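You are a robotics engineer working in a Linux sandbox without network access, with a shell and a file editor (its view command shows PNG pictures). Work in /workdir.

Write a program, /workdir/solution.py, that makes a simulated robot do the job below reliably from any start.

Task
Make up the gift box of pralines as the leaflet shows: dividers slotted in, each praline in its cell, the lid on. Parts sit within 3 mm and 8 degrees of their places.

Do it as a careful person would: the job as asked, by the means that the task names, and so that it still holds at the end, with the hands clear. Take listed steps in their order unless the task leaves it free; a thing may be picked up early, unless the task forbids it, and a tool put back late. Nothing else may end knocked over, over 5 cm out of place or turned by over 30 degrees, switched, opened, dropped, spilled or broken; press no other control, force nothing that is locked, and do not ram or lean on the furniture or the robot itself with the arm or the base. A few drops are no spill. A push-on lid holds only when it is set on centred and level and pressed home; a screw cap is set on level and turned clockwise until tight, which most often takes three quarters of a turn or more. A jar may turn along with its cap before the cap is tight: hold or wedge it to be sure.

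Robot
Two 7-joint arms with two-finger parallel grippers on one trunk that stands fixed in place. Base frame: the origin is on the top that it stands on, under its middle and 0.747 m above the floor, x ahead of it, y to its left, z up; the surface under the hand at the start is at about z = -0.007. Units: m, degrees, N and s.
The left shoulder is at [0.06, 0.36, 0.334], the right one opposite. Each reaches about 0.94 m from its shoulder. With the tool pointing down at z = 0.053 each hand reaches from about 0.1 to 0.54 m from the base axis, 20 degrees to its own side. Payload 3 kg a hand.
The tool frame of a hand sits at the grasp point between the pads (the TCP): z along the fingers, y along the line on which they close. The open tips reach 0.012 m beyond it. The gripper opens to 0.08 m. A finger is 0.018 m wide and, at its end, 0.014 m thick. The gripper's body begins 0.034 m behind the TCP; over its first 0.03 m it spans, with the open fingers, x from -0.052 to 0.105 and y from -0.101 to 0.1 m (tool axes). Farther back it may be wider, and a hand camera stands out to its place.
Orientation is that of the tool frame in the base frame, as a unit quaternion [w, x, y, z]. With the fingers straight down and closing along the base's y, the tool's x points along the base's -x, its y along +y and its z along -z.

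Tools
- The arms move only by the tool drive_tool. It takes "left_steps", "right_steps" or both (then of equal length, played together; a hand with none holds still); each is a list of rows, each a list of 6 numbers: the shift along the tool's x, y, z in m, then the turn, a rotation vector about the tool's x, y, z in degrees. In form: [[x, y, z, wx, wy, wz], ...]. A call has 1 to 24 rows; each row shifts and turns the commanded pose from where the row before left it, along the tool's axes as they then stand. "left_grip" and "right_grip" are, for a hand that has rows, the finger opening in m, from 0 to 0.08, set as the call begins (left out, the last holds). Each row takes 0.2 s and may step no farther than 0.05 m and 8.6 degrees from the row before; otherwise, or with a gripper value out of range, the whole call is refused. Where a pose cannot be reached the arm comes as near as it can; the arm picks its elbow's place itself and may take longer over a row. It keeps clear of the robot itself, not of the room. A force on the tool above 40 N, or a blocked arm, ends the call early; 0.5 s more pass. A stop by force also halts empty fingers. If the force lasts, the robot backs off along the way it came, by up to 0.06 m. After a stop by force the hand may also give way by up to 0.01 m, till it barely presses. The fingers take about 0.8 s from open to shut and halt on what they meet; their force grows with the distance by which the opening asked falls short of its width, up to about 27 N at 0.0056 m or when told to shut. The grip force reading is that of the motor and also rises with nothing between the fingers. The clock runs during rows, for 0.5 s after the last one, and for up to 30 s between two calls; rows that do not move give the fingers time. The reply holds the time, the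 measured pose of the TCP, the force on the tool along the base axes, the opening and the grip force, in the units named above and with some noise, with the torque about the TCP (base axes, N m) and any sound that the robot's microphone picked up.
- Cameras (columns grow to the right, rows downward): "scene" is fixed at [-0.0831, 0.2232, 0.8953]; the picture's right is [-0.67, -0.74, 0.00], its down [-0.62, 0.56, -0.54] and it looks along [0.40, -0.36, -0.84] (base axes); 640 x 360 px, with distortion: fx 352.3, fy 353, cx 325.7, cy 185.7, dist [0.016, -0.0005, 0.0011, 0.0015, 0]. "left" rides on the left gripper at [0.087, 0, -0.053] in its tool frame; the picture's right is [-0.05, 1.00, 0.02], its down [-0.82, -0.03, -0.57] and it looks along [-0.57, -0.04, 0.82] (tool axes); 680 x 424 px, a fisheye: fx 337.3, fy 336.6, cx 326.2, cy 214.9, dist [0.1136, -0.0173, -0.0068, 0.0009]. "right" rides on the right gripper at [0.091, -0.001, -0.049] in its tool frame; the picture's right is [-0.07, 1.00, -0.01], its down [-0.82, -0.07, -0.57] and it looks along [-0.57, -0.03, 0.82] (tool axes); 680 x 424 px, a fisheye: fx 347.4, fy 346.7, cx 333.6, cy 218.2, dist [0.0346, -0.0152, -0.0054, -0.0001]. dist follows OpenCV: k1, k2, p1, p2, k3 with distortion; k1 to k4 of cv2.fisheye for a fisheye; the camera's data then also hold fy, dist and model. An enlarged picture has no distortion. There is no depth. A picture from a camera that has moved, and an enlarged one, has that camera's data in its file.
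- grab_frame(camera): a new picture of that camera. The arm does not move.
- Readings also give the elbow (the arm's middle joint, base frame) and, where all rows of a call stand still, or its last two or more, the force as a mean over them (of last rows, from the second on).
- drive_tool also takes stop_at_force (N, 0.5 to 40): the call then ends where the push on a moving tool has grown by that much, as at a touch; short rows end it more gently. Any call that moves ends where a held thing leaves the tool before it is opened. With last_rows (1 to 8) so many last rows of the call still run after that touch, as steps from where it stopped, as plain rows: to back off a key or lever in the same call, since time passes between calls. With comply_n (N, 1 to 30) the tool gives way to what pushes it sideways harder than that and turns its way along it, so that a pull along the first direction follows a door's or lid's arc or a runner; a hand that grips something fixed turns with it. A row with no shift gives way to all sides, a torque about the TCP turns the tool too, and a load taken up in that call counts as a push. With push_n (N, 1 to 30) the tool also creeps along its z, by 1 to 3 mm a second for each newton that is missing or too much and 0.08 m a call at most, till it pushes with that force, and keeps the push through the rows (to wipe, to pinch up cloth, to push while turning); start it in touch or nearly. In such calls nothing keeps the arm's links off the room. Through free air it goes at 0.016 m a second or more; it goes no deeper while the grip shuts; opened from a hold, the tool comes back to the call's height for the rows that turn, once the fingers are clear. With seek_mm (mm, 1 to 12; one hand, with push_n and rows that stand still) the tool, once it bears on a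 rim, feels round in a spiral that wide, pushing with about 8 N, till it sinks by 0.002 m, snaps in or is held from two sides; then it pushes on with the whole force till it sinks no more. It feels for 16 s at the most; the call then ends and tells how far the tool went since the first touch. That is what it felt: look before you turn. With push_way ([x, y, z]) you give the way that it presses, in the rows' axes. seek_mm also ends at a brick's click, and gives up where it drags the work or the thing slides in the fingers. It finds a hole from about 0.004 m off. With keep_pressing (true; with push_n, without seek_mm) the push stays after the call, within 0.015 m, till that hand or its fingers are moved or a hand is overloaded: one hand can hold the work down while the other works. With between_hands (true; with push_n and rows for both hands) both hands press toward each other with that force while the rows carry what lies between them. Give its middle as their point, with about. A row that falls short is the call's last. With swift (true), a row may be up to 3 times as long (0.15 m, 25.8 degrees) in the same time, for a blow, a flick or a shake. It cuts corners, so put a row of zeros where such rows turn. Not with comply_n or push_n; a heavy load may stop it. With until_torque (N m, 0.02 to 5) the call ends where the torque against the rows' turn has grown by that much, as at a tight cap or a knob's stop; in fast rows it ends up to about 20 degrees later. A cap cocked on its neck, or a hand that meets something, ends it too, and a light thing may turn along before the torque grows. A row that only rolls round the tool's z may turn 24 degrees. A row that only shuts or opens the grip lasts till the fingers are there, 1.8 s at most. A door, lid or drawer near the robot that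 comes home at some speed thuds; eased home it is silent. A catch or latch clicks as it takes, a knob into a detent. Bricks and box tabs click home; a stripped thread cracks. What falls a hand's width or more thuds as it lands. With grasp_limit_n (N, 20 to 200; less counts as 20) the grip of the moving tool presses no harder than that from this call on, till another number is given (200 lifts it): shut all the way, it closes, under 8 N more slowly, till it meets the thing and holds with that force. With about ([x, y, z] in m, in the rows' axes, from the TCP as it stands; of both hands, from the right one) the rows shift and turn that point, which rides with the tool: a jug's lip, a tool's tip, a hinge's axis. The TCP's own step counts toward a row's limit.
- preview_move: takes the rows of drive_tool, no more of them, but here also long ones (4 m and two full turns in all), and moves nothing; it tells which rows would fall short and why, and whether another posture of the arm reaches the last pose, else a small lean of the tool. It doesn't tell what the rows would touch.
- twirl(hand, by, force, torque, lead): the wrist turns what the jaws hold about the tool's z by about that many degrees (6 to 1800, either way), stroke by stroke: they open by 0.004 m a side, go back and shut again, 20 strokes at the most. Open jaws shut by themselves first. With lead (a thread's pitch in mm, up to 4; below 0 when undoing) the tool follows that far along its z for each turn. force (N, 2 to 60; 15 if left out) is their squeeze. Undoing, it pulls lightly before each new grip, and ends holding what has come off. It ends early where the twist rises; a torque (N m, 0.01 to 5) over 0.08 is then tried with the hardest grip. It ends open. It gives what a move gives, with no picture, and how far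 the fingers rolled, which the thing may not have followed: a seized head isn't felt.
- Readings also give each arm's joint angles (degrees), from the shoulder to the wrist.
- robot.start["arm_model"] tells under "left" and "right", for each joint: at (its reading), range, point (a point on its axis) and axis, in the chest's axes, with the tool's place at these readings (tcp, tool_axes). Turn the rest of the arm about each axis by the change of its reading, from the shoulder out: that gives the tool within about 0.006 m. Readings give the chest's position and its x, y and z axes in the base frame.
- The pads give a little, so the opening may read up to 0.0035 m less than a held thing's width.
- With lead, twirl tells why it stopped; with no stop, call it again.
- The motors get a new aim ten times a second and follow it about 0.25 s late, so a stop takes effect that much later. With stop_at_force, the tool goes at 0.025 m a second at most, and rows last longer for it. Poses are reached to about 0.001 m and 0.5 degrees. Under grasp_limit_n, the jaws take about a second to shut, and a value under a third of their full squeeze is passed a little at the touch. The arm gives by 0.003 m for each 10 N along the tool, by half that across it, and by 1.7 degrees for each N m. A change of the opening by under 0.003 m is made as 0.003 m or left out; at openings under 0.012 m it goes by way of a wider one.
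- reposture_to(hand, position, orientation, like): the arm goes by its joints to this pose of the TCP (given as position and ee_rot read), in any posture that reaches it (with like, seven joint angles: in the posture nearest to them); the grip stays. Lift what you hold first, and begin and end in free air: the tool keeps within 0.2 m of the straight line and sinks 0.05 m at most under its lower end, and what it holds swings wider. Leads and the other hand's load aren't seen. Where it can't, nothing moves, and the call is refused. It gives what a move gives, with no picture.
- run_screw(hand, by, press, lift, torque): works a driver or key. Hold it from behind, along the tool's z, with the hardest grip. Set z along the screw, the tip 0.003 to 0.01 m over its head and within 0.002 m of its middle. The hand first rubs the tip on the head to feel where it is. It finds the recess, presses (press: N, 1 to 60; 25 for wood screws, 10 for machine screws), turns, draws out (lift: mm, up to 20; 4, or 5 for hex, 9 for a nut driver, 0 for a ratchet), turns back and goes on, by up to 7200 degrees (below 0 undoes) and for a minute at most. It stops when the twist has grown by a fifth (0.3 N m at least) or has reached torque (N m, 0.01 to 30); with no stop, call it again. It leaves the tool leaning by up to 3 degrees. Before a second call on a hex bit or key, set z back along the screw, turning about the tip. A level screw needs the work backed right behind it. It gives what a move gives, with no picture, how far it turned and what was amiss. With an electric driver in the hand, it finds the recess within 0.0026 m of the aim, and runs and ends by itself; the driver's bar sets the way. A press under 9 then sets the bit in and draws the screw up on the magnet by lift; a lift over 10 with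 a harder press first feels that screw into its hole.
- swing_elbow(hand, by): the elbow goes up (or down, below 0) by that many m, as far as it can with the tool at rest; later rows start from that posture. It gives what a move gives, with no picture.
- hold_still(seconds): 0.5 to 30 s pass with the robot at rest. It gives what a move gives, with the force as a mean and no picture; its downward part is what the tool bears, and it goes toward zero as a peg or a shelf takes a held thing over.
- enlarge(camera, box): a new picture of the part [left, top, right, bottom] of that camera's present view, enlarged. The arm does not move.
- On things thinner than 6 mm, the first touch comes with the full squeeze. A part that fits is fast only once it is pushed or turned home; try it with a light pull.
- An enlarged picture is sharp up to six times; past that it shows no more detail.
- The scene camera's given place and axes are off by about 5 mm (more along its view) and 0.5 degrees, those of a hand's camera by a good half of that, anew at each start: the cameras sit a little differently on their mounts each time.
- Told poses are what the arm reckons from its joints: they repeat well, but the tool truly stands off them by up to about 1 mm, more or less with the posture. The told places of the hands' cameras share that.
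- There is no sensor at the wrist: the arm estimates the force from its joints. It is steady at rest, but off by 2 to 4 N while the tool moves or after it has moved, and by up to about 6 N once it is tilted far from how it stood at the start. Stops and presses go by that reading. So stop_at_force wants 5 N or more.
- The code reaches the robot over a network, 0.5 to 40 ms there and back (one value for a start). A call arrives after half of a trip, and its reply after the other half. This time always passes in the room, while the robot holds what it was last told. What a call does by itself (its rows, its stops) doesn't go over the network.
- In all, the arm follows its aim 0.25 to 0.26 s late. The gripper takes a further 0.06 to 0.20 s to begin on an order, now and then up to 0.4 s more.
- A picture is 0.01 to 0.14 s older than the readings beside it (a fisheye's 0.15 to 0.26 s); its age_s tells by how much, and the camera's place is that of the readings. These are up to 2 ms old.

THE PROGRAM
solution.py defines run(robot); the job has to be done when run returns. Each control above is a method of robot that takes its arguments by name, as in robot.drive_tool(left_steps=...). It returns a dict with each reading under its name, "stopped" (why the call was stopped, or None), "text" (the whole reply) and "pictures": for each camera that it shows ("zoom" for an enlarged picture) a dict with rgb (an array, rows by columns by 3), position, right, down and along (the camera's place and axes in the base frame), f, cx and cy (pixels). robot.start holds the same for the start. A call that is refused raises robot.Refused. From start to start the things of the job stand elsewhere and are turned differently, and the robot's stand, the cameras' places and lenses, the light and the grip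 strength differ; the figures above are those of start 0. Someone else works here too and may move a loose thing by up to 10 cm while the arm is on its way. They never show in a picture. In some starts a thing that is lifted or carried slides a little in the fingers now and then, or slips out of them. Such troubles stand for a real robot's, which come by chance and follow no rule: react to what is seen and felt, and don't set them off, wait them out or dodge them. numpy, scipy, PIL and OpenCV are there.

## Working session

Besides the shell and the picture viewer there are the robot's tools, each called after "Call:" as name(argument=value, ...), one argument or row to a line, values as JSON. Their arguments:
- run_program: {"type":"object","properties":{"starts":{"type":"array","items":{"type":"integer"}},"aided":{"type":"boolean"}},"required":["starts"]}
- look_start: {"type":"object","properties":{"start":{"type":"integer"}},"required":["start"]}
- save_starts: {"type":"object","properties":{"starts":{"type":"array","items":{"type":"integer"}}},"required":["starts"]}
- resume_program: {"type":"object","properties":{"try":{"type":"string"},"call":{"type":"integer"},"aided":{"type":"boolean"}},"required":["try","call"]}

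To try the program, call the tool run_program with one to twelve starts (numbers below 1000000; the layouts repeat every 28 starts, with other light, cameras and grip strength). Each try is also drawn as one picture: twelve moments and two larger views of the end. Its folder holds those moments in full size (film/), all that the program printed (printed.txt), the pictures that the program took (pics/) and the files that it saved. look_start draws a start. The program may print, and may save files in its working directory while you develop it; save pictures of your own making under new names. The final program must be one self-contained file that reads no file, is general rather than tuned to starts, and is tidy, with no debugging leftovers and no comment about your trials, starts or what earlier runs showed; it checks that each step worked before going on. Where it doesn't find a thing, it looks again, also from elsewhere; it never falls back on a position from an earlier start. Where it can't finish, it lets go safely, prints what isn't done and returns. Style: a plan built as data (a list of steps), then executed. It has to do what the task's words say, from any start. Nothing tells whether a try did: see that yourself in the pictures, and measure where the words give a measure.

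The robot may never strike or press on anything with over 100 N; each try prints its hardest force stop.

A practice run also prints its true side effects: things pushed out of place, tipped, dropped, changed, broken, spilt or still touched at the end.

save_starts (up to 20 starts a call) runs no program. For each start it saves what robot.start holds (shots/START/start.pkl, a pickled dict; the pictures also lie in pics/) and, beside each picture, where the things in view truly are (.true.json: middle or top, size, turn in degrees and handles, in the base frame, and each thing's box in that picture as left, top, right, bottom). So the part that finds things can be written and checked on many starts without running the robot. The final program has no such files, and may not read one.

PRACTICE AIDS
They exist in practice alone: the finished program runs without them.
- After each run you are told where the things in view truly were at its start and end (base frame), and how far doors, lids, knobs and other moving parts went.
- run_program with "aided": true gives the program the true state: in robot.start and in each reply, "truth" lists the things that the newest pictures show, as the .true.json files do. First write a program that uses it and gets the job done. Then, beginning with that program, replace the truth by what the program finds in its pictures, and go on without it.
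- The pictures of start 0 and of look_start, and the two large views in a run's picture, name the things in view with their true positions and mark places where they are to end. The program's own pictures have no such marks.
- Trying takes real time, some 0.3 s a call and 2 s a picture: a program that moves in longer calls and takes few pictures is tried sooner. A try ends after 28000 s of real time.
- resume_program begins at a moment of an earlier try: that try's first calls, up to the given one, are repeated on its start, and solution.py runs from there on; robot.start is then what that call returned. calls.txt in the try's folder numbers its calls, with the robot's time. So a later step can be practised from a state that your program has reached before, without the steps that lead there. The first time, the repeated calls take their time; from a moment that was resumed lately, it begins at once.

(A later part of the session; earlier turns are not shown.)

```bash
cd /workdir; wc -l src/*.py; cat mk.sh; cat src/i_job.py
```

```text
  104 src/a_geom.py
   81 src/b_shot.py
  156 src/c_track.py
  142 src/d_shapes.py
  143 src/e_find.py
  189 src/f_arm.py
  134 src/g_hand.py
   37 src/h_plan.py
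  440 src/i_job.py
  239 src/j_recover.py
 1665 total
cd /workdir; cat src/*.py > solution.py; if [ "$1" != final ]; then cat dev/log.py dev/hook.py >> solution.py; fi; python -m pyflakes solution.py 2>/dev/null; python -c "import ast;ast.parse(open('solution.py').read())"
# ---------------------------------------------------------------- keeping track of the work

HIGH, RISE = 0.38, 0.045
REST = np.array([-35.0, -25, 0, 140, 0, 65, -35])
AHEAD, LEFT, RIGHT = (0.35, 0.08), (0.38, 0.36), (0.3, -0.25)
LOOKOUTS = (AHEAD, LEFT, RIGHT, (0.55, 0.2), (0.45, -0.4), (0.3, 0.55), (0.25, -0.5), (0.55, -0.1))


class Part:
    def __init__(self, name, pose, scale):
        self.name, self.kind, self.pose, self.body = name, KINDS[name], pose, KINDS[name].body * scale


class Bench:
    """The two hands, and where the things were last seen."""

    def __init__(self, robot):
        self.hands = [Hand(robot, side) for side in ("left", "right")]
        self.hand = self.hands[0]
        self.table, self.scale, self.tray, self.box_lost = 0.0, 1.0, RIGHT, False
        self.box = self.rack = self.leaflet = self.stray = None
        self.loose, self.racked, self.done = [], dict.fromkeys(range(len(RACK_SEATS))), []

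    def sized(self, pose):
        return frame(pose[:3, 3] * self.scale, pose[:3, :3])

    def seat(self, item):
        return self.sized(flat(*item.seat))

    def other(self, hand):
        return self.hands[hand is self.hands[0]]

    def things(self, but=None):
        """The box and the parts in and round it, but for one, as (pose, blocks)."""
        parts = [(part.pose, part.name) for part in self.loose if part is not but]
        parts += [(self.box @ self.seat(item), item.name) for item in self.done]
        things = [(pose, np.array([KINDS[name].body] + [BOW] * (name == "lid"))) for pose, name in parts]
        return [(pose, blocks * self.scale) for pose, blocks in [(self.box, BOX_SIDES), *things] if pose is not None]

    def room(self, hand, beside=None):
        """What an arm has to keep clear of; the other arm is at rest by the time it works, unless its posture is given."""
        things = [(pose, [body * self.scale]) for pose, body in ((self.box, block(131, 51, 0, 17.5)), (self.rack, BOARD)) if pose is not None]
        if self.leaflet is not None:
            things.append((self.leaflet.pose @ LEAFLET_FACE, [LEAFLET * self.leaflet.scale * [1.02, 1.02, 35]]))
        if beside is None:
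            beside = self.other(hand).posture if hand is self.hand else REST
        return Room(hand.side, beside, self.table, things + self.things(), hand.balked)

    def take_up(self, hand):
        """Work with this hand from now on; the other one goes out of the way."""
        if hand is not self.hand:
            self.hand.travel(REST, self.room(self.hand))
            self.hand = hand
        if hand.mount is hand.told_mount and hand.held is None:
            hand.calibrate()

    def handiest(self, hand, poses, rise, bias=0, beside=None):
        """The awkwardness, the posture and the number of the pose that a hand gets over most easily; bias favours the first poses."""
        room, best = self.room(hand, beside), (np.inf, None, None)
        for k, pose in enumerate(poses):
            if bias * k > best[0]:
                break
            q, cost = room.stances(pose, rise)
            cost += bias * k + length(q - hand.posture) / 100
            if cost.min(initial=np.inf) < best[0]:
                best = cost.min(), q[cost.argmin()], k
        return best

    def go_over(self, poses, rise, bias=0):
        """Bring the hand over one of the poses, and tell its number."""
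        for _ in range(4):
            _, posture, k = self.handiest(self.hand, poses, rise, bias)
            if posture is not None and self.hand.travel(posture, self.room(self.hand)):
                return k
        raise Setback(f"the {self.hand.side} hand does not get over the place")

    def send_over(self, poses, rise, bias=0):
        """The same, with whichever empty hand does it more easily."""
        costs = [np.inf if hand.held else self.handiest(hand, poses, rise, bias)[0] + (hand is not self.hand) for hand in self.hands]
        if min(costs) == np.inf:
            raise Setback("no hand gets over the place")
        self.take_up(self.hands[np.argmin(costs)])
        return self.go_over(poses, rise, bias)

    def view(self, place, distance, yaws=range(-90, 91, 30), leans=(-3, -15)):
        """A picture of a place, as a rule from nearly straight above it."""
        cameras = [flat(*place[:2], self.table, yaw) @ DOWN @ turned(1, lean) @ turned(2, 90) @ frame((0, 0.15 * distance, -distance))
                   for yaw in yaws for lean in leans]
        self.send_over(cameras @ inverse(self.hand.mount), 0)
        self.hand.grip(0.08)
        shot = self.hand.look()
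        if self.leaflet is not None:
            shot.screens.append((self.leaflet.pose @ LEAFLET_FACE, [LEAFLET * self.leaflet.scale]))
        return shot

    def views(self, places, distances=()):
        """Pictures, from high up unless distances are given: first of the given places, then all over the table."""
        for place, distance in zip(itertools.chain(places, LOOKOUTS), itertools.chain(distances, itertools.repeat(0.45))):
            try:
                yield self.view(place, distance), place
            except Setback as setback:
                print(f"A view was left out: {setback}.")

    def on_table(self, fit):
        return flat(*fit.pose[:2, 3], self.table, yaw_of(fit.pose))

    def survey(self):
        for hand in self.hands:
            hand.move(raised(hand.pose, max(HIGH - hand.pose[2, 3], 0)))
        self.take_up(self.other(self.hand))
        fits = []
        for y in (-0.17, -0.35, 0.02):
            fits.append(find_leaflet(self.view((0.56, y), 0.58, (0,), (-28, -33)), self.table - 0.005))
            if is_good(fits[-1], 0.53):
                break
        self.leaflet = best_of(fits)
        self.find_box()
        self.find_dividers()
        self.find_lid()
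        self.find_pralines()

    def find_box(self):
        """Find the box; the first time, two views of it also give the things' scale and the table's height."""
        for shot, place in self.views([] if self.box is None else [self.box[:2, 3]]):
            fit = find_flat(shot, BOX_STENCIL, box_outline, 0.012, self.table, self.scale, place, 0.25)
            if not is_good(fit, 0.35):
                continue
            heights, guesses = [], [fit.pose @ frame((k * CELL, 0, 0)) for k in (0, 1, -1)]
            fit = best_of(track([shot], box_outline, guess, fit.scale, [4, 4, 4, 0.3, 0.3, 2, 0.02]) for guess in guesses)
            for distance in (0.45, 0.22)[self.box is not None:]:
                shot = self.view(fit.pose[:2, 3], distance)
                shot = self.hand.look_closer(shot, carry(fit.pose, corners_of(FLANGE) * fit.scale))
                fit = track([shot], box_shape, level(fit.pose), fit.scale, [4, 4, 10, 0.4, 0.4, 1, 0])
                heights.append((shot.eye[2], (shot.eye[2] - fit.pose[2, 3]) / fit.scale))
            if not is_good(fit, 0.45):
                continue
            if self.box is None:
                self.scale, self.table = np.polyfit(*np.transpose(heights)[::-1], 1)
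            about_face = self.box is not None and self.box[:3, 0] @ fit.pose[:3, 0] < 0
            self.box, self.box_lost = self.on_table(fit) @ turned(2, 180 * about_face), False
            return
        raise Setback("the box was not found")

    def find_dividers(self):
        seats, known = list(self.racked), self.rack
        for shot, place in self.views([LEFT if known is None else known[:2, 3]]):
            scope = (place, 0.3, range(0, 360, 4)) if known is None else (known[:2, 3], 0.12, yaw_of(known) + np.arange(-32, 33, 4))
            fit = find_flat(shot, rack_stencil(seats), rack_shape(seats), 0.014, self.table, self.scale, *scope)
            if is_good(fit, 0.42):
                self.loose = [part for part in self.loose if "divider" not in part.name]
                self.rack = self.on_table(fit)
                self.racked = {k: Part("short divider" if k else "long divider", self.rack @ self.sized(RACK_SEATS[k]), self.scale) for k in seats}
                self.loose += self.racked.values()
                return
        raise Setback("the dividers were not found")

    def note_rack(self, pose):
        self.rack = level(pose)
        for k, divider in self.racked.items():
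            divider.pose = level(pose @ self.sized(RACK_SEATS[k]))

    def find_lid(self):
        for shot, place in self.views([part.pose[:2, 3] for part in self.loose if part.name == "lid"] or [LEFT]):
            fit = find_flat(shot, LID_STENCIL, lid_shape, 0.03, self.table, self.scale, place, 0.33)
            if is_good(fit, 0.7):
                self.loose = [part for part in self.loose if part.name != "lid"] + [Part("lid", self.on_table(fit), self.scale)]
                return
        raise Setback("the lid was not found")

    def find_pralines(self):
        """Look for the pralines that are left, but for a stray one: round the tray and, failing any, all over the table."""
        flavours = [item.name for item in PRALINES if item not in self.done]
        others = [part for part in self.loose if part.name not in FLAVOURS or part is self.stray]
        screens, sightings = [(self.box, [block(127, 47, 0, 31) * self.scale])], []
        if self.stray:
            flavours.remove(self.stray.name)
            screens.append((self.stray.pose, [1.1 * self.stray.body]))
        places = (np.add(self.tray, shift) for shift in ((0, 0), (-0.03, 0.03), (0.05, -0.05), (0.05, 0.05)))
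        for count, (shot, place) in enumerate(self.views(places, (0.45, 0.3, 0.3, 0.3))):
            shot.screens += screens
            sightings += sight_pralines(shot, self.table + TRAY_FLOOR, self.scale, place, 0.75 * (shot.eye[2] - self.table))
            found = deal_flavours(sightings, flavours)
            self.loose = others + [Part(name, pose, self.scale) for name, pose, _ in found]
            self.tray = np.median([pose[:2, 3] for _, pose, _ in found] or [self.tray], 0)
            sure = sum(sureness > 0.52 for _, _, sureness in found)
            if count > 0 and sure == len(flavours) or count > 2 and sure:
                return

    def strike_off(self, part):
        self.loose = [other for other in self.loose if other is not part]
        self.racked = {k: divider for k, divider in self.racked.items() if divider is not part}


# ---------------------------------------------------------------- taking a part and putting it in

ALONG_PADS = np.array([1, 0, 1, 0, 1, 0])
LEANS = (0, 12, -10, 22, -18, 32, 42, -26, 50)


def hold(along, tips, lean):
    """The tool's pose in the frame of a part that it holds across its length, with the finger tips at a height."""
    tool = DOWN @ turned(1, lean) @ frame((0, 0, -6 * MM))
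    lowest = carry(tool, np.array([[7.5, 0, 12.4], [-7.5, 0, 12.4]]) * MM)[:, 2].min()
    return frame((along, 0, tips - lowest)) @ tool


class Packer(Bench):
    def __init__(self, robot):
        super().__init__(robot)
        self.drawn = set()

    def holds(self, kind, lean):
        return [hold(along * MM * self.scale, kind.tips * MM * self.scale, lean) for along in kind.holds]

    def finger_room(self, part, tool, others):
        """How far the open fingers stay from the pralines round a part."""
        middles = [pose[:3, 3] + [0, 0, 0.02] for pose in others if apart(pose, part.pose)[0] > 0.015]
        local = np.abs(carry(inverse(tool), np.reshape(middles, (-1, 3))))
        beyond = np.abs(local[:, :2] - [0, part.kind.gape * self.scale / 2 + 0.007]) - [0.009, 0.007]
        return length(np.maximum(beyond, 0)).min(initial=1) - 0.013 * self.scale

    def choose(self, item):
        """The handiest way to put an item in: the part, the hand, its pose in the part's frame and its posture."""
        kind, seat = KINDS[item.name], self.box @ self.seat(item)
        parts = [self.stray] if self.stray else [part for part in self.loose if part.name == item.name]
        if not parts:
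            raise Setback(f"no {item.name} is at hand")
        pralines = [part.pose for part in self.loose if part.name in FLAVOURS]
        pralines += [self.box @ self.seat(done) for done in self.done if done.name in FLAVOURS]
        options = sorted(((abs(lean) / 12 + 0.4 * k + 0.5 * (hand is not self.hand), hand, grasp) for hand in self.hands
                          for lean in LEANS for k, grasp in enumerate(self.holds(kind, lean))), key=lambda option: option[0])
        least, best = np.inf, None
        for penalty, hand, grasp in options:
            if penalty + 1.5 > least:
                break
            room = self.room(hand)
            ends, end_cost = map(np.concatenate, zip(*(room.stances(seat @ turned(2, kind.turns[0] + turn) @ grasp, RISE) for turn in kind.seat_turns)))
            if penalty + end_cost.min(initial=np.inf) + 1.5 >= least:
                continue
            for part, turn in itertools.product(parts, kind.turns):
                tool = part.pose @ turned(2, turn) @ grasp
                crowding = max(0.007 - self.finger_room(part, tool, pralines), 0) / 0.002
                q, cost = room.stances(tool, RISE)
                cost += penalty + crowding ** 2 + length(q - hand.posture) / 250 + (end_cost + length(q[:, None] - ends) / 120).min(1)
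                if cost.min(initial=np.inf) < least:
                    least, best = cost.min(), (part, hand, turned(2, turn) @ grasp, q[cost.argmin()])
        if best is None:
            raise Setback(f"no hand reaches both a {item.name} and its place")
        return best

    def awkwardness(self, pose):
        """How awkward it is, at best, to hold a short divider at a pose."""
        kind, rooms = KINDS["short divider"], [Room(hand.side, REST, self.table, []) for hand in self.hands]
        return min(abs(lean) / 12 + room.stances(pose @ turned(2, turn) @ grasp, RISE)[1].min(initial=30)
                   for lean in LEANS for grasp in self.holds(kind, lean) for turn in kind.turns for room in rooms)

    def make_room(self, name, carrier, seats):
        """Where the rack or the box stands too near the robot, draw it away, once, by the divider held in it."""
        def cost(shift):
            return max(self.awkwardness(carrier @ frame((shift, 0, 0)) @ self.sized(seat)) for seat in seats) + 60 * abs(shift)

        shift = 0 if name in self.drawn or not seats or cost(0) < 2.4 else min((0, 0.025, -0.025, 0.04, -0.04), key=cost)
        if shift:
            self.drawn.add(name)
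            self.hand.move(frame(shift * carrier[:3, 0]) @ self.hand.aim, pace=0.003, stop_at_force=10)
        return carrier @ frame((shift, 0, 0))

    def draw_tray(self):
        """Where a praline stands too near the robot, draw the tray away, once, with the finger tips on a bare spot of it."""
        spots = np.array([part.pose[:3, 3] for part in self.loose if part.name in FLAVOURS and part is not self.stray])

        def room(shift):
            return (length(spots[:, None] + shift - FIXED_BALLS[:, :3]) - FIXED_BALLS[:, 3]).min()

        if "tray" in self.drawn or len(spots) < 4 or room(0) > (0.05 if self.hand.balked else 0.034):
            return
        self.drawn.add("tray")
        clearance, fingers = self.room(self.hand).clearance, np.mgrid[-1:1:3j, -1:1:9j, 0:1:1j].T * [0.009, 0.03, 0]
        tools = sorted((flat(*np.mean(pair, 0), yaw) @ hold(0, 0, 0) for pair in itertools.combinations(spots, 2) for yaw in range(0, 360, 30)),
                       key=lambda tool: 0.1 * length(tool[:3, 3] - spots.mean(0)) - min(clearance(carry(tool, fingers)).min(), 0.015))[:12]
        tool = tools[self.send_over(tools, RISE, 0.3)]
        self.hand.grip(0)
        self.hand.move(raised(tool, -0.004), pace=0.004, stop_at_force=6)
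        self.hand.move(raised(self.hand.aim, -0.005), frame(max(rings((30, -5)), key=room)) @ self.hand.aim, pace=0.003, stop_at_force=30)
        self.hand.move(raised(self.hand.aim, RISE))
        self.find_pralines()

    def see_part(self, shot, part):
        """Bring a loose part's pose up to date."""
        if part in self.racked.values():
            fit = track([shot], rack_shape(list(self.racked)), self.rack, self.scale, [3, 3, 1, 0.3, 0.3, 1, 0])
            if fit.score > 0.45:
                return self.note_rack(fit.pose)
        else:
            fit = track([shot], part.kind.shape, part.pose, self.scale, [3, 3, 1.7, 0.3, 0.3, part.name not in FLAVOURS, 0], self.things(part))
            if fit.score > (0.4 if part is self.stray else 0.5):
                part.pose = level(fit.pose) if tilt_of(fit.pose) < 4 else fit.pose
                return
        raise Setback(f"the {part.name} is not where it was")

    def see_held(self, shot, lengthwise, margin):
        """Measure how the part lies in the hand: lengthwise it may be off by so many mm; a slide has to fit better by the margin."""
        hand = self.hand
        pivot = level(hand.grasp)
        shape = moved(hand.held.kind.shape, frame(inverse(pivot)[:3, 3] / self.scale, pivot[:3, :3].T))
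        hand.in_hand = nudge(step_of(hand.in_hand @ hand.grasp) * ALONG_PADS) @ inverse(hand.grasp)
        slacks, least = [[lengthwise, 0.3, 0.7, 0.1, 0.4, 0.2, 0], [lengthwise, 0.3, 2.5, 0.1, 4, 0.2, 0]], 0.4
        if hand.held.name in FLAVOURS:
            slacks = [[0.1, 0.3, 1.5, 0.1, 1, 0, 0]]
        for fit in [track([shot], shape, shot.tool @ hand.in_hand @ pivot, self.scale, slack) for slack in slacks]:
            if fit.score > least:
                hand.in_hand, least = inverse(shot.tool) @ fit.pose @ inverse(pivot), fit.score + margin

    def see_box(self, shot, *screens):
        """Until the box is full, its short dividers help to place it lengthwise."""
        full = all(item in self.done for item in PRALINES)
        shape = divided_box_shape([item.seat for item in self.done if item.name == "short divider" and not full])
        fit = track([shot], shape, self.box, self.scale, [2, 2, 1, 0.3, 0.3, 1, 0], [*self.things()[1:], *screens])
        self.box_lost = fit.score < np.interp(shot.eye[2] - self.table, (0.1, 0.22), (0.5, 0.34))
        if self.box_lost:
            raise Setback("the box is not where it was")
        self.box = level(fit.pose)
        return fit.pose

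    def close_on(self, part, grasp, *other_widths):
        hand = self.hand
        if part.name in FLAVOURS:
            hand.pinch(part.kind.width * self.scale)
        else:
            hand.grip(0)
        if not hand.is_holding():
            self.stray = part
            raise Setback(f"the fingers missed the {part.name}")
        self.strike_off(part)
        hand.held, hand.grasp, hand.in_hand = part, grasp, inverse(hand.pose) @ part.pose
        if all(abs(hand.opening - width) > 0.001 + 0.2 * width for width in (part.kind.width, *other_widths)):
            self.let_go()
            raise Setback(f"the {part.name} lay askew between the fingers")

    def lift(self):
        self.hand.move(raised(self.hand.aim, RISE), pace=0.01)
        if not self.hand.is_holding():
            raise Setback(f"the {self.hand.held.name} did not come up with the hand")

    def pick(self, item):
        if item.name in FLAVOURS and not self.stray:
            self.draw_tray()
        part, hand, grasp, posture = self.choose(item)
        self.take_up(hand)
        hand.grip(part.kind.gape * self.scale)
        if not hand.travel(posture, self.room(hand)):
            self.go_over([part.pose @ grasp], RISE)
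        for rise in (RISE, 0.02):
            hand.move(raised(part.pose @ grasp, rise))
            self.see_part(hand.look(), part)
        hand.move(part.pose @ grasp, pace=0.005, stop_at_force=7)
        if apart(hand.pose, part.pose @ grasp)[0] > 0.003:
            raise Setback(f"the fingers met something over the {part.name}")
        from_rack, turn = part in self.racked.values(), turned(2, yaw_of(grasp) - part.kind.turns[0] - 180)
        part.pose = part.pose @ turn
        self.close_on(part, inverse(turn) @ grasp)
        if from_rack and part.name == "short divider":
            self.note_rack(self.make_room("rack", self.rack, [RACK_SEATS[k] for k in (1, 5) if k in self.racked]))
        self.lift()
        self.see_held(hand.look(), 1, 0.12)

    def way_in(self, part):
        """A part's poses in its seat's frame as it goes in.

        A divider's near end goes in first, up to the wall; then it is levelled and sunk with a wiggle.
        """
        rim = (RIM - FLOOR) * self.scale
        if part.name == "lid":
            return [frame((0, 0, height)) for height in (rim + 0.006, -0.001)]
        if part.name in FLAVOURS:
            return [frame((0.0012, 0, height)) for height in (rim + 0.006, 0.0018)]
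        heel, up = frame((part.body[0, 0], 0, 0)), 7 if part.name == "short divider" else 3.5
        wiggle = [(1 - t, np.cos(4 * np.pi * t), 1.4 * np.sin(4 * np.pi * t)) for t in np.linspace(0, 1, 17)]
        return [frame((x * MM, y * MM, height)) @ heel @ turned(1, -lean) @ inverse(heel) for x, y, height, lean in (
            (2.2, 0, rim + 0.005, up), (2.2, 0, rim - 0.005, up), (2, 0, rim - 0.005, up), (-1, 0, rim - 0.005, up),
            *((-1.5, y, rim - 0.005, rest * up) for rest, _, y in wiggle),
            *((-0.4 - 1.2 * x, y, rest * (rim - 0.004) - 0.001, 0) for rest, x, y in wiggle), (-0.3, 0, -0.001, 0))]

    def put_in(self, seat, *doubts):
        """Line the held part up by eye and lower it into its seat; tell how far short of it it ends."""
        hand, part = self.hand, self.hand.held
        box, way = self.box, self.way_in(part)
        for pose in (frame((0, 0, RISE)), way[0]):
            hand.move(box @ seat @ pose @ inverse(hand.in_hand), pace=0.01)
            shot = hand.look()
            self.see_held(shot, *doubts)
            box = self.see_box(shot, (shot.tool @ hand.in_hand, [part.body]))
        tools = box @ seat @ way @ inverse(hand.in_hand)
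        hand.move(*tools, pace=0.002, stop_at_force=13 if "divider" in part.name else 7)
        if part.name == "lid" and hand.pose[2, 3] - tools[-1][2, 3] < 0.01:
            hand.move(raised(tools[-1], -0.008), pace=0.001, stop_at_force=20)
        if not hand.is_holding():
            raise Setback(f"the {part.name} slipped out")
        return (inverse(box @ seat) @ hand.pose @ hand.in_hand)[2, 3]

    def let_go(self):
        """Open the hand and draw it up; until it is seen in its seat, the part counts as stray."""
        hand = self.hand
        if hand.held is not None:
            self.stray, hand.held = hand.held, None
            self.stray.pose = hand.pose @ hand.in_hand
            self.loose.append(self.stray)
        hand.grip(hand.opening + 0.01)
        hand.move(raised(hand.aim, RISE), pace=0.01)

    def place(self, item):
        hand, part = self.hand, self.hand.held
        seats = [self.seat(item) @ turned(2, turn) for turn in part.kind.seat_turns]
        seat = seats[self.go_over(self.box @ seats @ inverse(hand.in_hand), RISE)]
        shortfalls = (self.put_in(seat @ flat(0, np.radians(swing) * part.body[1, 0], 0, swing), *doubts)
                      for swing, *doubts in ((0, 0.1, 0.12), (0.45, 0.1, 0.04), (-0.45, 1, 0.04)))
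        if all(shortfall > (0.006 if item.name in FLAVOURS else 0.004) for shortfall in shortfalls):
            raise Setback(f"the {part.name} did not go down into its place")
        if item.name == "long divider":
            self.box = self.make_room("box", self.box, [flat(x * CELL, 0, FLOOR, 90) for x in (-2.5, 2.5)])
        self.let_go()

    def check(self, item, lenience):
        """See whether the part that was let go sits in its seat, or a little off it."""
        part, seat = self.stray, self.seat(item)
        shot = self.hand.look() if item.name in FLAVOURS else self.view(carry(self.box @ seat, (0, 0.09, 0)), 0.22)
        box, screens = (self.box, []) if item.name == "lid" else (self.see_box(shot), self.things(part))
        fit = track([shot], part.kind.shape, box @ seat, self.scale, part.kind.slack, screens)
        off = (carry(inverse(box @ seat) @ fit.pose, corners_of(part.body)) - corners_of(part.body)) / MM
        seated = np.less((length(off[:, :2]).max(), off[:, 2].max()), np.add(part.kind.play, lenience)).all()
        if fit.score < 0.4 or not (seated or item.name in FLAVOURS):
            raise Setback(f"the {part.name} does not sit in its place")
        part.pose = level(fit.pose)
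        if seated:
            self.strike_off(part)
            self.stray = None
            self.done.append(item)
        return seated
```

```bash
cd /workdir; cat src/j_recover.py; cat src/h_plan.py; cat dev/sum.sh; cat dev/sb.sh
```

```text
# ---------------------------------------------------------------- making up for setbacks

# Ways to hold a divider, as (share of the distance to its end, lean); the first leave most room for the other hand.
END_WAYS = [(-1, -17), (1, 40), (-1, -8), (-1, 0), (1, 25), *itertools.product((1, -0.7, 0.7, -0.35, 0.35, 0), (0, 22))]
# Ways to right a praline, as (turn of the hand, its lean as it takes it, its lean as it sets it down, the tips' height
# in mm). The last ones only lift it out of a crowd or a cell.
RIGHTING_WAYS = [(0, 45, -20, 6), (180, -20, 45, 6), (180, -10, 50, 6), (0, 33, -24, 6), (180, 0, 52, 6),
                 *((turn, 0, 0, tips) for tips in (6, 11, 14.5) for turn in (0, 180))]


def end_holds(part, tips, ways):
    end = min(part.body[1, 0] - 0.007, 0.09)
    return [turned(2, turn) @ hold(share * end, tips, lean) for share, lean in ways for turn in (0, 180)]


class Job(Packer):
    def bare_spots(self, part):
        """Level poses on the open table that leave room round a part and lie near the box, the best first."""
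        spots = np.array([flat(x, y, self.table, yaw) for x in np.arange(0.26, 0.53, 0.02)
                          for y in np.arange(-0.44, 0.45, 0.02) for yaw in range(0, 360, 20) if np.hypot(x, y) < 0.57])
        lines = spots[:, None, :3, 3] + np.linspace(*part.body[:, :1], 9) * spots[:, None, :3, 0]
        berths = [(other.pose, [TRAY_BERTH]) for other in self.loose if other.name in FLAVOURS] + [(self.leaflet.pose, [LEAFLET_BERTH])]
        room = np.min([room.clearance(lines) for room in (self.room(self.hand), Room(self.hand.side, REST, self.table, berths))], (0, 2))
        reach = length(spots[:, :3, 3] - SHOULDER * MIRROR[self.hand.side])
        cost = 0.05 * length(spots[:, :2, 3] - [0.38, self.box[1, 3]]) + np.maximum(reach - 0.7, 0) - np.minimum(room - part.body[1, 1], 0.05)
        return spots[np.argsort(cost)[np.arange(100) + np.arange(100) ** 2 // 20]]

    def come_down(self, tool, part):
        """Go down to a pose over the table, and on to a touch unless the part is frail."""
        self.hand.move(raised(tool, 0.025))
        self.hand.move(raised(tool, 0 if part.name in FLAVOURS else -0.004), pace=0.004, stop_at_force=6)

    def set_down(self):
        """Stand what the hand holds on the open table. A divider first settles between loose fingers."""
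        hand = self.hand
        tools = self.bare_spots(hand.held) @ hand.grasp
        self.come_down(tools[self.go_over(tools, RISE, 0.1)], hand.held)
        if hand.opening < 0.005:
            hand.grip(hand.opening + 0.0035)
            hand.grip(0)
        self.let_go()

    def masked(self, shot, margin=1.5):
        """Take account of the known things in a picture; as they look like a divider, one is not even sought in front of them."""
        nearer = 0.5 * ("divider" in self.stray.name)
        for pose, blocks in [(self.rack, BOARD_SIDES * self.scale), *self.things(self.stray)] * (self.stray.name != "lid"):
            blocks = np.sort(blocks, 1) + [[-margin * MM], [margin * MM]]
            shot.screens.append((pose, blocks + nearer * (carry(inverse(pose), shot.eye) - blocks)))
        return shot

    def find_stray(self, item):
        """Look for the stray part, however it lies, first where it was last; then measure it from three sides."""
        part = self.stray
        middle = frame(part.body.mean(0))
        margin, least_share, least_merit = (4, 0.55, 0.37) if "divider" in part.name else (1.5, 0, 0.4 if part.name == "lid" else 0.47)
        guesses = [raised(part.pose, min(self.table + 0.008 - part.pose[2, 3], 0)) @ middle, self.box @ self.seat(item) @ middle]
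        for shot, place in self.views([part.pose[:2, 3]], itertools.repeat(0.35)):
            fit = find_fallen(self.masked(shot, margin), part, guesses, self.table, self.scale, place)
            if merit_of(fit) < 0.8 * least_merit:
                continue
            shots, corners = [], carry(fit.pose @ inverse(middle), corners_of(part.body))
            for side in (0, 1, -1):
                with contextlib.suppress(Setback):
                    shot = self.view(carry(level(fit.pose), (0, 0.09 * side, 0)), 0.24) if side else shot
                    shots.append(self.masked(self.hand.look_closer(shot, corners, 110)))
            fit = measure_fallen(shots, part, fit.pose, self.scale)
            if fit.share > least_share and merit_of(fit) * min(colour_match(shot, part, fit.pose) + 0.2, 1) > least_merit:
                part.pose = right_way_round(shots, part, fit) @ inverse(middle)
                self.strike_off(part)
                self.loose.append(part)
                if part.name in FLAVOURS and any(other.name in FLAVOURS and 0 < apart(other.pose, part.pose)[0] < 0.08 for other in self.loose):
                    self.find_pralines()
                return part.pose
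        self.strike_off(part)
        self.stray = part if part.name == "lid" else None
        raise Setback(f"the {part.name} was not found again")

    def take_fallen(self, foot, holds):
        """Take the stray part in the first handy hold that leaves room for the fingers, else in a last one; tell its number."""
        part = self.stray
        gape = part.kind.gape * self.scale
        fingers = np.mgrid[-1:1:7j, -1:1:17j, 0:1:2j].T * [0.009, gape / 2 + 0.014, 0.01]
        rack = (self.rack, np.array([BOARD - [0, 0, 3 * MM], *POSTS]) * self.scale)
        clearance = Room(self.hand.side, REST, self.table, [rack, *self.things(part)]).clearance
        roomy = [k for k, grasp in enumerate(holds) if clearance(carry(foot @ grasp, fingers)).min() > 0.001]
        if not roomy and part.name == "short divider" and self.racked and apart(foot, self.rack)[0] < 0.13:
            self.strike_off(part)
            self.stray = None
            raise Setback("the short divider lies too near others in the rack, and is left till last")
        roomy = roomy or [-2, -1]
        while roomy:
            k = roomy[self.send_over([foot @ holds[k] for k in roomy], RISE, 0.6)]
            self.hand.grip(gape)
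            self.come_down(foot @ holds[k], part)
            blocked = apart(self.hand.pose, foot @ holds[k])[0] > 0.004
            if roomy := [j for j in roomy if blocked and apart(holds[j], holds[k])[0] > 0.016]:
                self.hand.move(raised(self.hand.aim, RISE))
        self.close_on(part, holds[k], part.kind.body[1, 2])
        self.hand.in_hand = inverse(foot @ holds[k]) @ part.pose
        self.lift()
        return k

    def hand_over(self):
        """Hold a divider upright by its edges, for the other hand to take it by its faces, if it can get there."""
        giver, taker, part = self.hand, self.other(self.hand), self.hand.held
        holds, options = end_holds(part, 4 * MM, END_WAYS[:2]), []
        for place in itertools.product((0.3, 0.42), (-0.1, 0.1), (0.22, 0.34), range(0, 360, 30)):
            cost, posture, _ = self.handiest(giver, [flat(*place) @ inverse(giver.in_hand)], 0)
            if posture is not None:
                options.append((cost + self.handiest(taker, flat(*place) @ holds, RISE, beside=posture)[0], posture))
        if not any(cost < 18 and giver.travel(posture, self.room(giver)) for cost, posture in sorted(options, key=lambda option: option[0])[:4]):
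            return
        meeting, self.hand = giver.pose @ giver.in_hand, taker
        taker.grip(0.026)
        grasp = holds[self.go_over(meeting @ holds, RISE)]
        taker.move(raised(meeting @ grasp, 0.025), meeting @ grasp, pace=0.005)
        part.pose = meeting
        self.close_on(part, grasp)
        giver.held = None
        giver.grip(0.03)
        giver.move(giver.aim @ frame((0, 0, -RISE)), pace=0.01)
        giver.travel(REST, self.room(giver, taker.posture))

    def right_divider(self):
        part = self.stray
        ridge = unrolled(part.pose @ frame(part.body.mean(0)))
        lie = inverse(ridge) @ part.pose
        foot = ridge @ frame((0, 0, carry(lie, corners_of(part.body))[:, 2].min()))
        part.pose = ridge @ turned(0, -90 * np.sign(lie[1, 2])) @ frame(-part.body.mean(0))
        self.take_fallen(foot, end_holds(part, 0, END_WAYS))
        if self.hand.opening > 0.011:
            self.hand_over()
        elif lie[2, 2] < 0:
            self.hand.grasp = turned(0, 18) @ self.hand.grasp
        self.set_down()

    def right_praline(self):
        """Turn a praline that lies on its side so far up that it drops onto its foot."""
        part = self.stray
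        foot = raised(level(part.pose @ frame((0, 0, 0.02 * self.scale)) @ turned(1, -90)), -0.013)
        holds = [turned(2, turn) @ hold(0, tips * MM, lean) for turn, lean, _, tips in RIGHTING_WAYS]
        turn, _, lean, _ = RIGHTING_WAYS[self.take_fallen(foot, holds)]
        grasp = turned(2, turn) @ hold(0, 0, lean)
        lowest = carry(grasp @ self.hand.in_hand, np.vstack([SWEET, rings((12.4, 0))]) * self.scale)[:, 2].min()
        self.hand.grasp = raised(grasp, 0.001 - lowest)
        self.set_down()

    def draw_back(self):
        self.hand.pause()
        with contextlib.suppress(Setback):
            if self.hand.held and self.hand.is_holding():
                self.hand.move(raised(self.hand.aim, np.clip(self.table + 0.09 - self.hand.aim[2, 3], 0, RISE)), pace=0.01)
            else:
                self.let_go()

    def empty_hands(self):
        for hand in self.hands:
            if hand.held:
                self.take_up(hand)
                self.set_down()

    def find_anew(self, name):
        """Look for parts of a kind where they are kept; if there is none, one has gone astray."""
        if name == "lid":
            self.find_lid()
        elif name in FLAVOURS:
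            self.find_pralines()
        elif self.racked:
            self.find_dividers()
        if all(part.name != name for part in self.loose):
            self.stray = Part(name, flat(*self.tray, self.table) if name in FLAVOURS else self.rack, self.scale)

    def recover(self, item, attempt):
        """After a setback, look anew at what an item needs, and right what has fallen over.

        At some attempts the part is also stood elsewhere, so as to get a new hold on it.
        """
        self.draw_back()
        holder = self.hand
        if holder.held and tilt_of(holder.held.pose) < 25 and (attempt % 2 or self.box_lost):
            with contextlib.suppress(Setback):
                if self.box_lost:
                    self.find_box()
                return self.take_up(holder)
        elsewhere = "divider" in item.name and attempt % 3 == 0 and not holder.held
        self.empty_hands()
        if self.box_lost or self.stray and "divider" in item.name:
            self.find_box()
        if self.stray is None:
            self.find_anew(item.name)
        for most_tilt in (-1 if elsewhere else 25, 25, 25, 25):
            if self.stray is None or tilt_of(self.find_stray(item)) < most_tilt or item.name == "lid":
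                return
            (self.right_praline if item.name in FLAVOURS else self.right_divider)()
        raise Setback(f"the {item.name} does not stand up")

    def put(self, item, upset=False):
        for attempt in range(10):
            try:
                if upset:
                    self.recover(item, attempt)
                if not self.hand.held:
                    self.pick(item)
                self.place(item)
                if self.check(item, min(0.2 * attempt, 1.2)):
                    return
                upset = False
            except Setback as setback:
                print(f"Setback with the {item.name}: {setback}.")
                upset = True
        raise Setback(f"the {item.name} could not be put in its place")

    def look_over(self, item):
        """See that a praline has not been jogged out of its place since it was put in, or put it back."""
        self.done.remove(item)
        self.stray = part = Part(item.name, self.box @ self.seat(item), self.scale)
        self.loose.append(part)
        try:
            self.send_over([part.pose @ turned(2, turn) @ self.holds(part.kind, lean)[0] for lean in LEANS for turn in part.kind.seat_turns], RISE, 0.2)
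            if self.check(item, 0.3):
                return
            upset = False
        except Setback:
            upset = True
        self.put(item, upset)


def run(robot):
    job, plan = Job(robot), make_plan()
    try:
        job.survey()
        for action, item in plan:
            getattr(job, action)(item)
    except Setback as setback:
        left = [item.name for action, item in plan if action == "put" and item not in job.done]
        print(f"Stopped, as {setback}. Not done: {', '.join(left)}.")
        for ending in (job.draw_back, job.empty_hands, job.let_go):
            with contextlib.suppress(Setback):
                ending()
# ---------------------------------------------------------------- the plan

# holds: places along the part at which it may be held, and tips: the finger tips' height on it (mm);
# turns, seat_turns: the turns of the hand at which it is taken and put in; gape, width: the opening
# before the grip and in it; slack: the freedom of its fit as its seat is checked; play: how far to the
# side and upward of their places its corners may then be seen (mm).
Kind = namedtuple("Kind", "body shape holds tips turns seat_turns gape width slack play")
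KINDS = {
    "long divider": Kind(LONG, divider_shape(LONG), (-60, -80, -20, 20), 4, (0, 180), (0, 180), 0.02, 0.003,
                         (0.3, 2, 0, 0.5, 0, 1, 0), (2.8, 3)),
    "short divider": Kind(SHORT, divider_shape(SHORT), (18, -18), 4, (0, 180), (0, 180), 0.02, 0.003,
                          (0.3, 2, 0, 0.5, 0, 2.6, 0), (2.8, 3)),
    "lid": Kind(LID, lid_shape, (0,), 36, (90, 270), (0, 180), 0.045, 0.023, (2, 2, 3, 2, 1, 0.7, 0), (6, 8)),
    **{flavour: Kind(PRALINE, praline_shape(flavour), (0,), 14, range(0, 360, 10), (45, 135, 225, 315), 0.0335, 0.0249,
                     (1.5, 1.5, 0.3, 0, 0, 0, 0), (2.2, 4)) for flavour in FLAVOURS}}

# The leaflet's view from above, and the order in which it has the pralines put in.
FROM_ABOVE = (("orange", "milk", "pistachio", "cherry", "white", "dark"),
              ("dark", "white", "cherry", "pistachio", "milk", "orange"))
FILLING_ORDER = ("white", "dark", "pistachio", "cherry", "orange", "milk")

# What goes into the box; a seat is (x, y, z, yaw) in the box's frame.
Item = namedtuple("Item", "name seat")
DIVIDERS = [Item("long divider", (0, 0, FLOOR, 0)), *(Item("short divider", (k * CELL, 0, FLOOR, 90)) for k in (-2, 2, -1, 1, 0))]
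PRALINES = [Item(flavour, ((row.index(flavour) - 2.5) * CELL, (0.5 - k) * CELL, FLOOR, 0))
            for flavour in FILLING_ORDER for k, row in enumerate(FROM_ABOVE)]

Step = namedtuple("Step", "action item")


def make_plan():
    """The steps in the leaflet's order; before the lid hides them, the pralines are looked over once more."""
    return [*(Step("put", item) for item in DIVIDERS + PRALINES),
            *(Step("look_over", item) for item in sorted(PRALINES, key=lambda item: item.seat)),
            Step("put", Item("lid", (0, 0, FLANGE[1, 2], 0)))]


cd /workdir; python dev/judge.py $1 | sed 's/ [a-z][a-z]:NONE//g; s/ [a-z][a-z][01]\.[0-6]\b//g; s/ [a-z][a-z]0\.[7-9]\b//g; s/scale.*\]//' | cut -c1-220 | head -c 2000; for d in runs/$1*; do grep -E '^PRINT' $d/dbg.txt | sed "s/^PRINT/${d#*start}/; s/Setback with the //; s/; the commanded.*//" | cut -c1-130 | head -n 10; done | head -c 4500
# sb.sh RUN starts..: setbacks, short
r=$1; shift
for s in "$@"; do echo "== $s: $(grep -aE 'PRINT|GAVE UP' /workdir/runs/${r}_start$s/dbg.txt | sed -E 's/PRINT //; s/Setback with the (.)[a-z ]*: /\1:/; s/the (short|long) divider//; s/the fingers //; s/ between the fingers//; s/ (in|into) its place//; s/; the commanded.*//; s/!! //' | cut -c1-48 | tr '\n' ' ')"; done
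```

```bash
cd /workdir; cat dev/judge.py | head -c 3500; echo; cat dev/t_sb.py | head -c 2000
```

```text
"""judge.py run : last true place of every part relative to the box (aided runs)"""
from lib import *
for run in sorted(glob.glob('runs/'+sys.argv[1]+'*')):
    L,P=load(run); last={}; s=None
    plan=items()
    for n,name,kw,r in L:
        tr=r.get('truth') or []
        b=[t for t in tr if 'praline box' in t['name']]
        if b: box=b[0]; s=max(box['size'])/.2612
        if not tr or s is None: continue
        B=flat(*box['centre'][:2],box['centre'][2]-box['size'][2]/2,box['yaw'])
        if not b and not any('lid' in t['name'] for t in tr): continue
        for t in tr:
            p=carry(inverse(B),t['centre'])
            for k,st in enumerate(plan):
                if st.name.split()[0] in t['name'] and t is not box and 'praline box' not in t['name'] and (b or st.name=='lid'):
                    d=p-np.array(st.seat[:3])*s-[0,0,t['size'][2]/2]
                    if length(d[:2])<.019: last[k]=(n,d*1e3,t.get('tilt',0),(t['yaw']-box['yaw']+45)%90-45)
    print(run[5:],'scale %.3f'%s,[l.split()[1] for l in open(run+'/dbg.txt') if l.startswith('scale')],' '.join((plan[k].name[:2]+('%.1f'%length(last[k][1][:2])+('z%.0f'%last[k][1][2] if abs(last[k][1][2])>1.4 or k==18 else '')+('t%d'%last[k][2] if last[k][2] else '') if k in last else ':NONE')) for k in range(19)))

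from lib import *
def fits_of(d):
    F=[]
    with open(d+'/fits.pkl','rb') as f:
        while True:
            try: F.append(pickle.load(f))
            except EOFError: return F
if __name__=='__main__':
  R=[]
  for d in sorted(glob.glob('/workdir/runs/04[236]_*')):
    L,P=load(d); T=[l for l in open(d+'/dbg.txt',errors='ignore') if l.startswith('scale')][0].split(); table=float(T[3]); prev=None
    for n,who,pose,scale,slack,f,cam,tool,op,_ in fits_of(d):
        if who!='see_box': continue
        b=[t for t in L[n][3].get('truth') or [] if 'long praline box' in t['name']]
        if not b or f[2]<.45: continue
        e=carry(inverse(flat(*b[0]['centre'],b[0]['yaw'])),f[0][:3,3])*1e3; z=(f[0][2,3]-b[0]['foot_top_z'][0])*1e3
        R.append((int(d.split('start')[1]),n,(cam[2,3]-table)*1e3,op*1e3,prev==n-2,length(e[:2]),z,(table-b[0]['foot_top_z'][0])*1e3,f[2])); prev=n
  R=np.array(R); np.save('/tmp/sb.npy',R)
  for lo,hi in ((0,60),(60,75),(75,90),(90,110),(110,140),(140,400)):
    for second in (0,1):
        r=R[(R[:,2]>lo)&(R[:,2]<=hi)&(R[:,4]==second)]
        if len(r): print(lo,hi,second,len(r),'xy',np.percentile(r[:,5],[50,90,99,100]).round(1),'z',np.percentile(r[:,6],[1,10,50,90,99]).round(1))
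  print('table err',np.percentile(R[:,7],[0,10,50,90,100]).round(1))
```

```bash
cd /workdir; cat src/g_hand.py; ls runs | tail -n 30 | tr '\n' ' '; df -h /workdir | tail -1
```

```text
# ---------------------------------------------------------------- driving a hand

class Setback(Exception):
    """Something did not go as planned; the step is taken up again."""


class Hand:
    def __init__(self, robot, side):
        self.robot, self.side = robot, side
        self.held = self.grasp = self.in_hand = None
        self.balked = []
        self.note(robot.start)
        self.aim = self.pose
        self.told_mount = self.mount = inverse(self.pose) @ told_camera(self.picture())

    def call(self, control, **arguments):
        try:
            return control(**arguments)
        except self.robot.Refused as refusal:
            raise Setback(f"a call was refused: {refusal}") from None

    def note(self, reply):
        w, x, y, z = reply[f"{self.side}_ee_rot"]
        self.pose = frame(reply[f"{self.side}_position"], Rotation.from_quat([x, y, z, w]).as_matrix())
        self.posture = np.array(reply[f"{self.side}_joint angles"], float)
        self.opening, self.squeeze = reply[f"{self.side}_opening"], reply[f"{self.side}_finger_force"]
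        self.stopped, self.fell_short = reply["stopped"], any("out of reach" in reading for reading in reply)

    def drive(self, rows, grip=None, **options):
        if grip is not None:
            options[f"{self.side}_grip"] = float(np.clip(grip, 0, 0.08))
        self.note(self.call(self.robot.drive_tool, **{f"{self.side}_steps": np.asarray(rows, float).tolist()}, **options))

    def grip(self, opening):
        self.drive(np.zeros((1, 6)), opening)
        if self.stopped:
            self.aim = self.pose

    def pause(self):
        self.note(self.robot.hold_still(seconds=0.5))

    def pinch(self, width):
        """Hold something frail lightly: close to just short of it, then shut by the jaws' smallest step."""
        for play in (0.7 * MM, 1.7 * MM, 0.4 * MM, 0.1 * MM):
            self.grip(width + play)
            if self.squeeze < 0.7:
                self.grip(self.opening - 2.35 * MM)
                if self.squeeze > 1.5:
                    return
            self.grip(width + 8 * MM)

    def is_holding(self):
        return self.opening > 1.5 * MM and self.squeeze > 0.7

    def arrive(self, goal):
        """Rows go on from the commanded pose, which is known better than the measured one unless the arm fell short."""
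        self.aim = self.pose if self.stopped or differ(self.pose, goal, 1.3 * MM, 0.7) else goal

    def move(self, *goals, pace=0.02, **options):
        """Go straight through poses, at most pace metres a row; with stop_at_force, a touch may end it."""
        poses = [self.aim]
        for start, goal in zip((self.aim, *goals), goals):
            step = step_of(inverse(start) @ goal)
            count = int(np.ceil(max(length(step[:3]), length(step[3:]) / 300, pace) / pace))
            poses += [start @ nudge(step * (k + 1) / count) for k in range(count)]
        rows = [step_of(inverse(a) @ b) for a, b in zip(poses, poses[1:] + poses[-1:])]
        for some in np.array_split(rows, -(-len(rows) // 24)):
            self.drive(some, **options)
            if self.stopped or self.fell_short:
                break
        self.arrive(goals[-1])
        if self.stopped:
            if "stop_at_force" not in options:
                raise Setback(self.stopped)
        elif self.fell_short and differ(self.pose, goals[-1], 0.004, 2.5):
            self.balked.append(self.posture)
            raise Setback(f"the {self.side} hand did not get to its place")

    def travel(self, goal, room):
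        """Go by the joints to a posture, or by rows where that is refused; False if there is no way."""
        way = next((way for attempt in range(6) if (way := room.path(self.posture, goal, self.load(), attempt)) is not None), None)
        if way is None:
            self.balked.append(goal)
            return False
        for q in corners_on(way):
            pose = tool_pose(self.side, q)
            x, y, z, w = Rotation.from_matrix(pose[:3, :3]).as_quat().tolist()
            try:
                self.note(self.robot.reposture_to(hand=self.side, position=pose[:3, 3].tolist(), orientation=[w, x, y, z], like=q.tolist()))
                self.arrive(pose)
            except self.robot.Refused:
                self.move(*(tool_pose(self.side, between) for between in np.linspace(self.posture, q, 4)[1:]))
            if self.stopped:
                raise Setback(self.stopped)
        return True

    def load(self):
        """Balls that cover the fingers and what they hold, in the tool's frame."""
        balls = [(0, side * (self.opening / 2 + y), z, radius)
                 for side in (1, -1) for y, z, radius in ((0.007, 0.002, 0.011), (0.022, -0.02, 0.016))]
        if self.held is not None:
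            radius = self.held.body[1, 2] / 2
            spans = [np.linspace(-half, half, 1 + int(half / 0.018)) for half in np.maximum(self.held.body[1, :2] - radius, 0)]
            balls += [(*carry(self.in_hand, (x, y, radius)), radius) for x, y in itertools.product(*spans)]
        return np.array(balls)

    def picture(self, window=None):
        if window is None:
            return self.robot.grab_frame(camera=self.side)["pictures"][self.side]
        return self.call(self.robot.enlarge, camera=self.side, box=window)["pictures"]["zoom"]

    def look(self, window=None):
        picture = self.picture(window)
        return Shot(picture, told_camera(picture) @ inverse(self.told_mount), self.mount, self.opening)

    def look_closer(self, shot, points, margin=12):
        """An enlarged picture of the part of the present view that shows the points."""
        pixels = shot.pixels(points)
        middle, half = (pixels.max(0) + pixels.min(0)) / 2, np.ptp(pixels, axis=0) / 2 + margin
        size = np.array(shot.tones.shape[1::-1])
        low = np.clip(middle - half, 0, size - 40)
        return self.look([int(v) for v in (*low, *np.clip(middle + half, low + 40, size))])

    def calibrate(self):
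        """Find where the camera truly sits from where it sees the finger pads."""
        self.grip(0.08)
        pads = pads_shape(self.opening)
        shot = self.look_closer(self.look(), carry(self.pose, pads(None)[:, :3]), 45)
        shot.screens = []
        fit = best_of(track([shot], pads, shot.tool, 1.0, [slack, slack, slack, 0.3, 0.3, 0.3, 0]) for slack in (3, 4, 6))
        if fit.score > 0.7:
            self.mount = inverse(fit.pose) @ shot.camera


043_start67 043_start68 043_start70 043_start72 043_start73 043_start97 044_start149 044_start157 044_start160 044_start162 044_start164 044_start165 044_start166 044_start167 045_start149 045_start160 045_start162 045_start164 045_start165 045_start166 045_start168 045_start171 046_start149 046_start160 046_start165 046_start168 046_start173 046_start178 046_start183 046_start186 /dev/vda        252G  9.2G   72G  12% /
```

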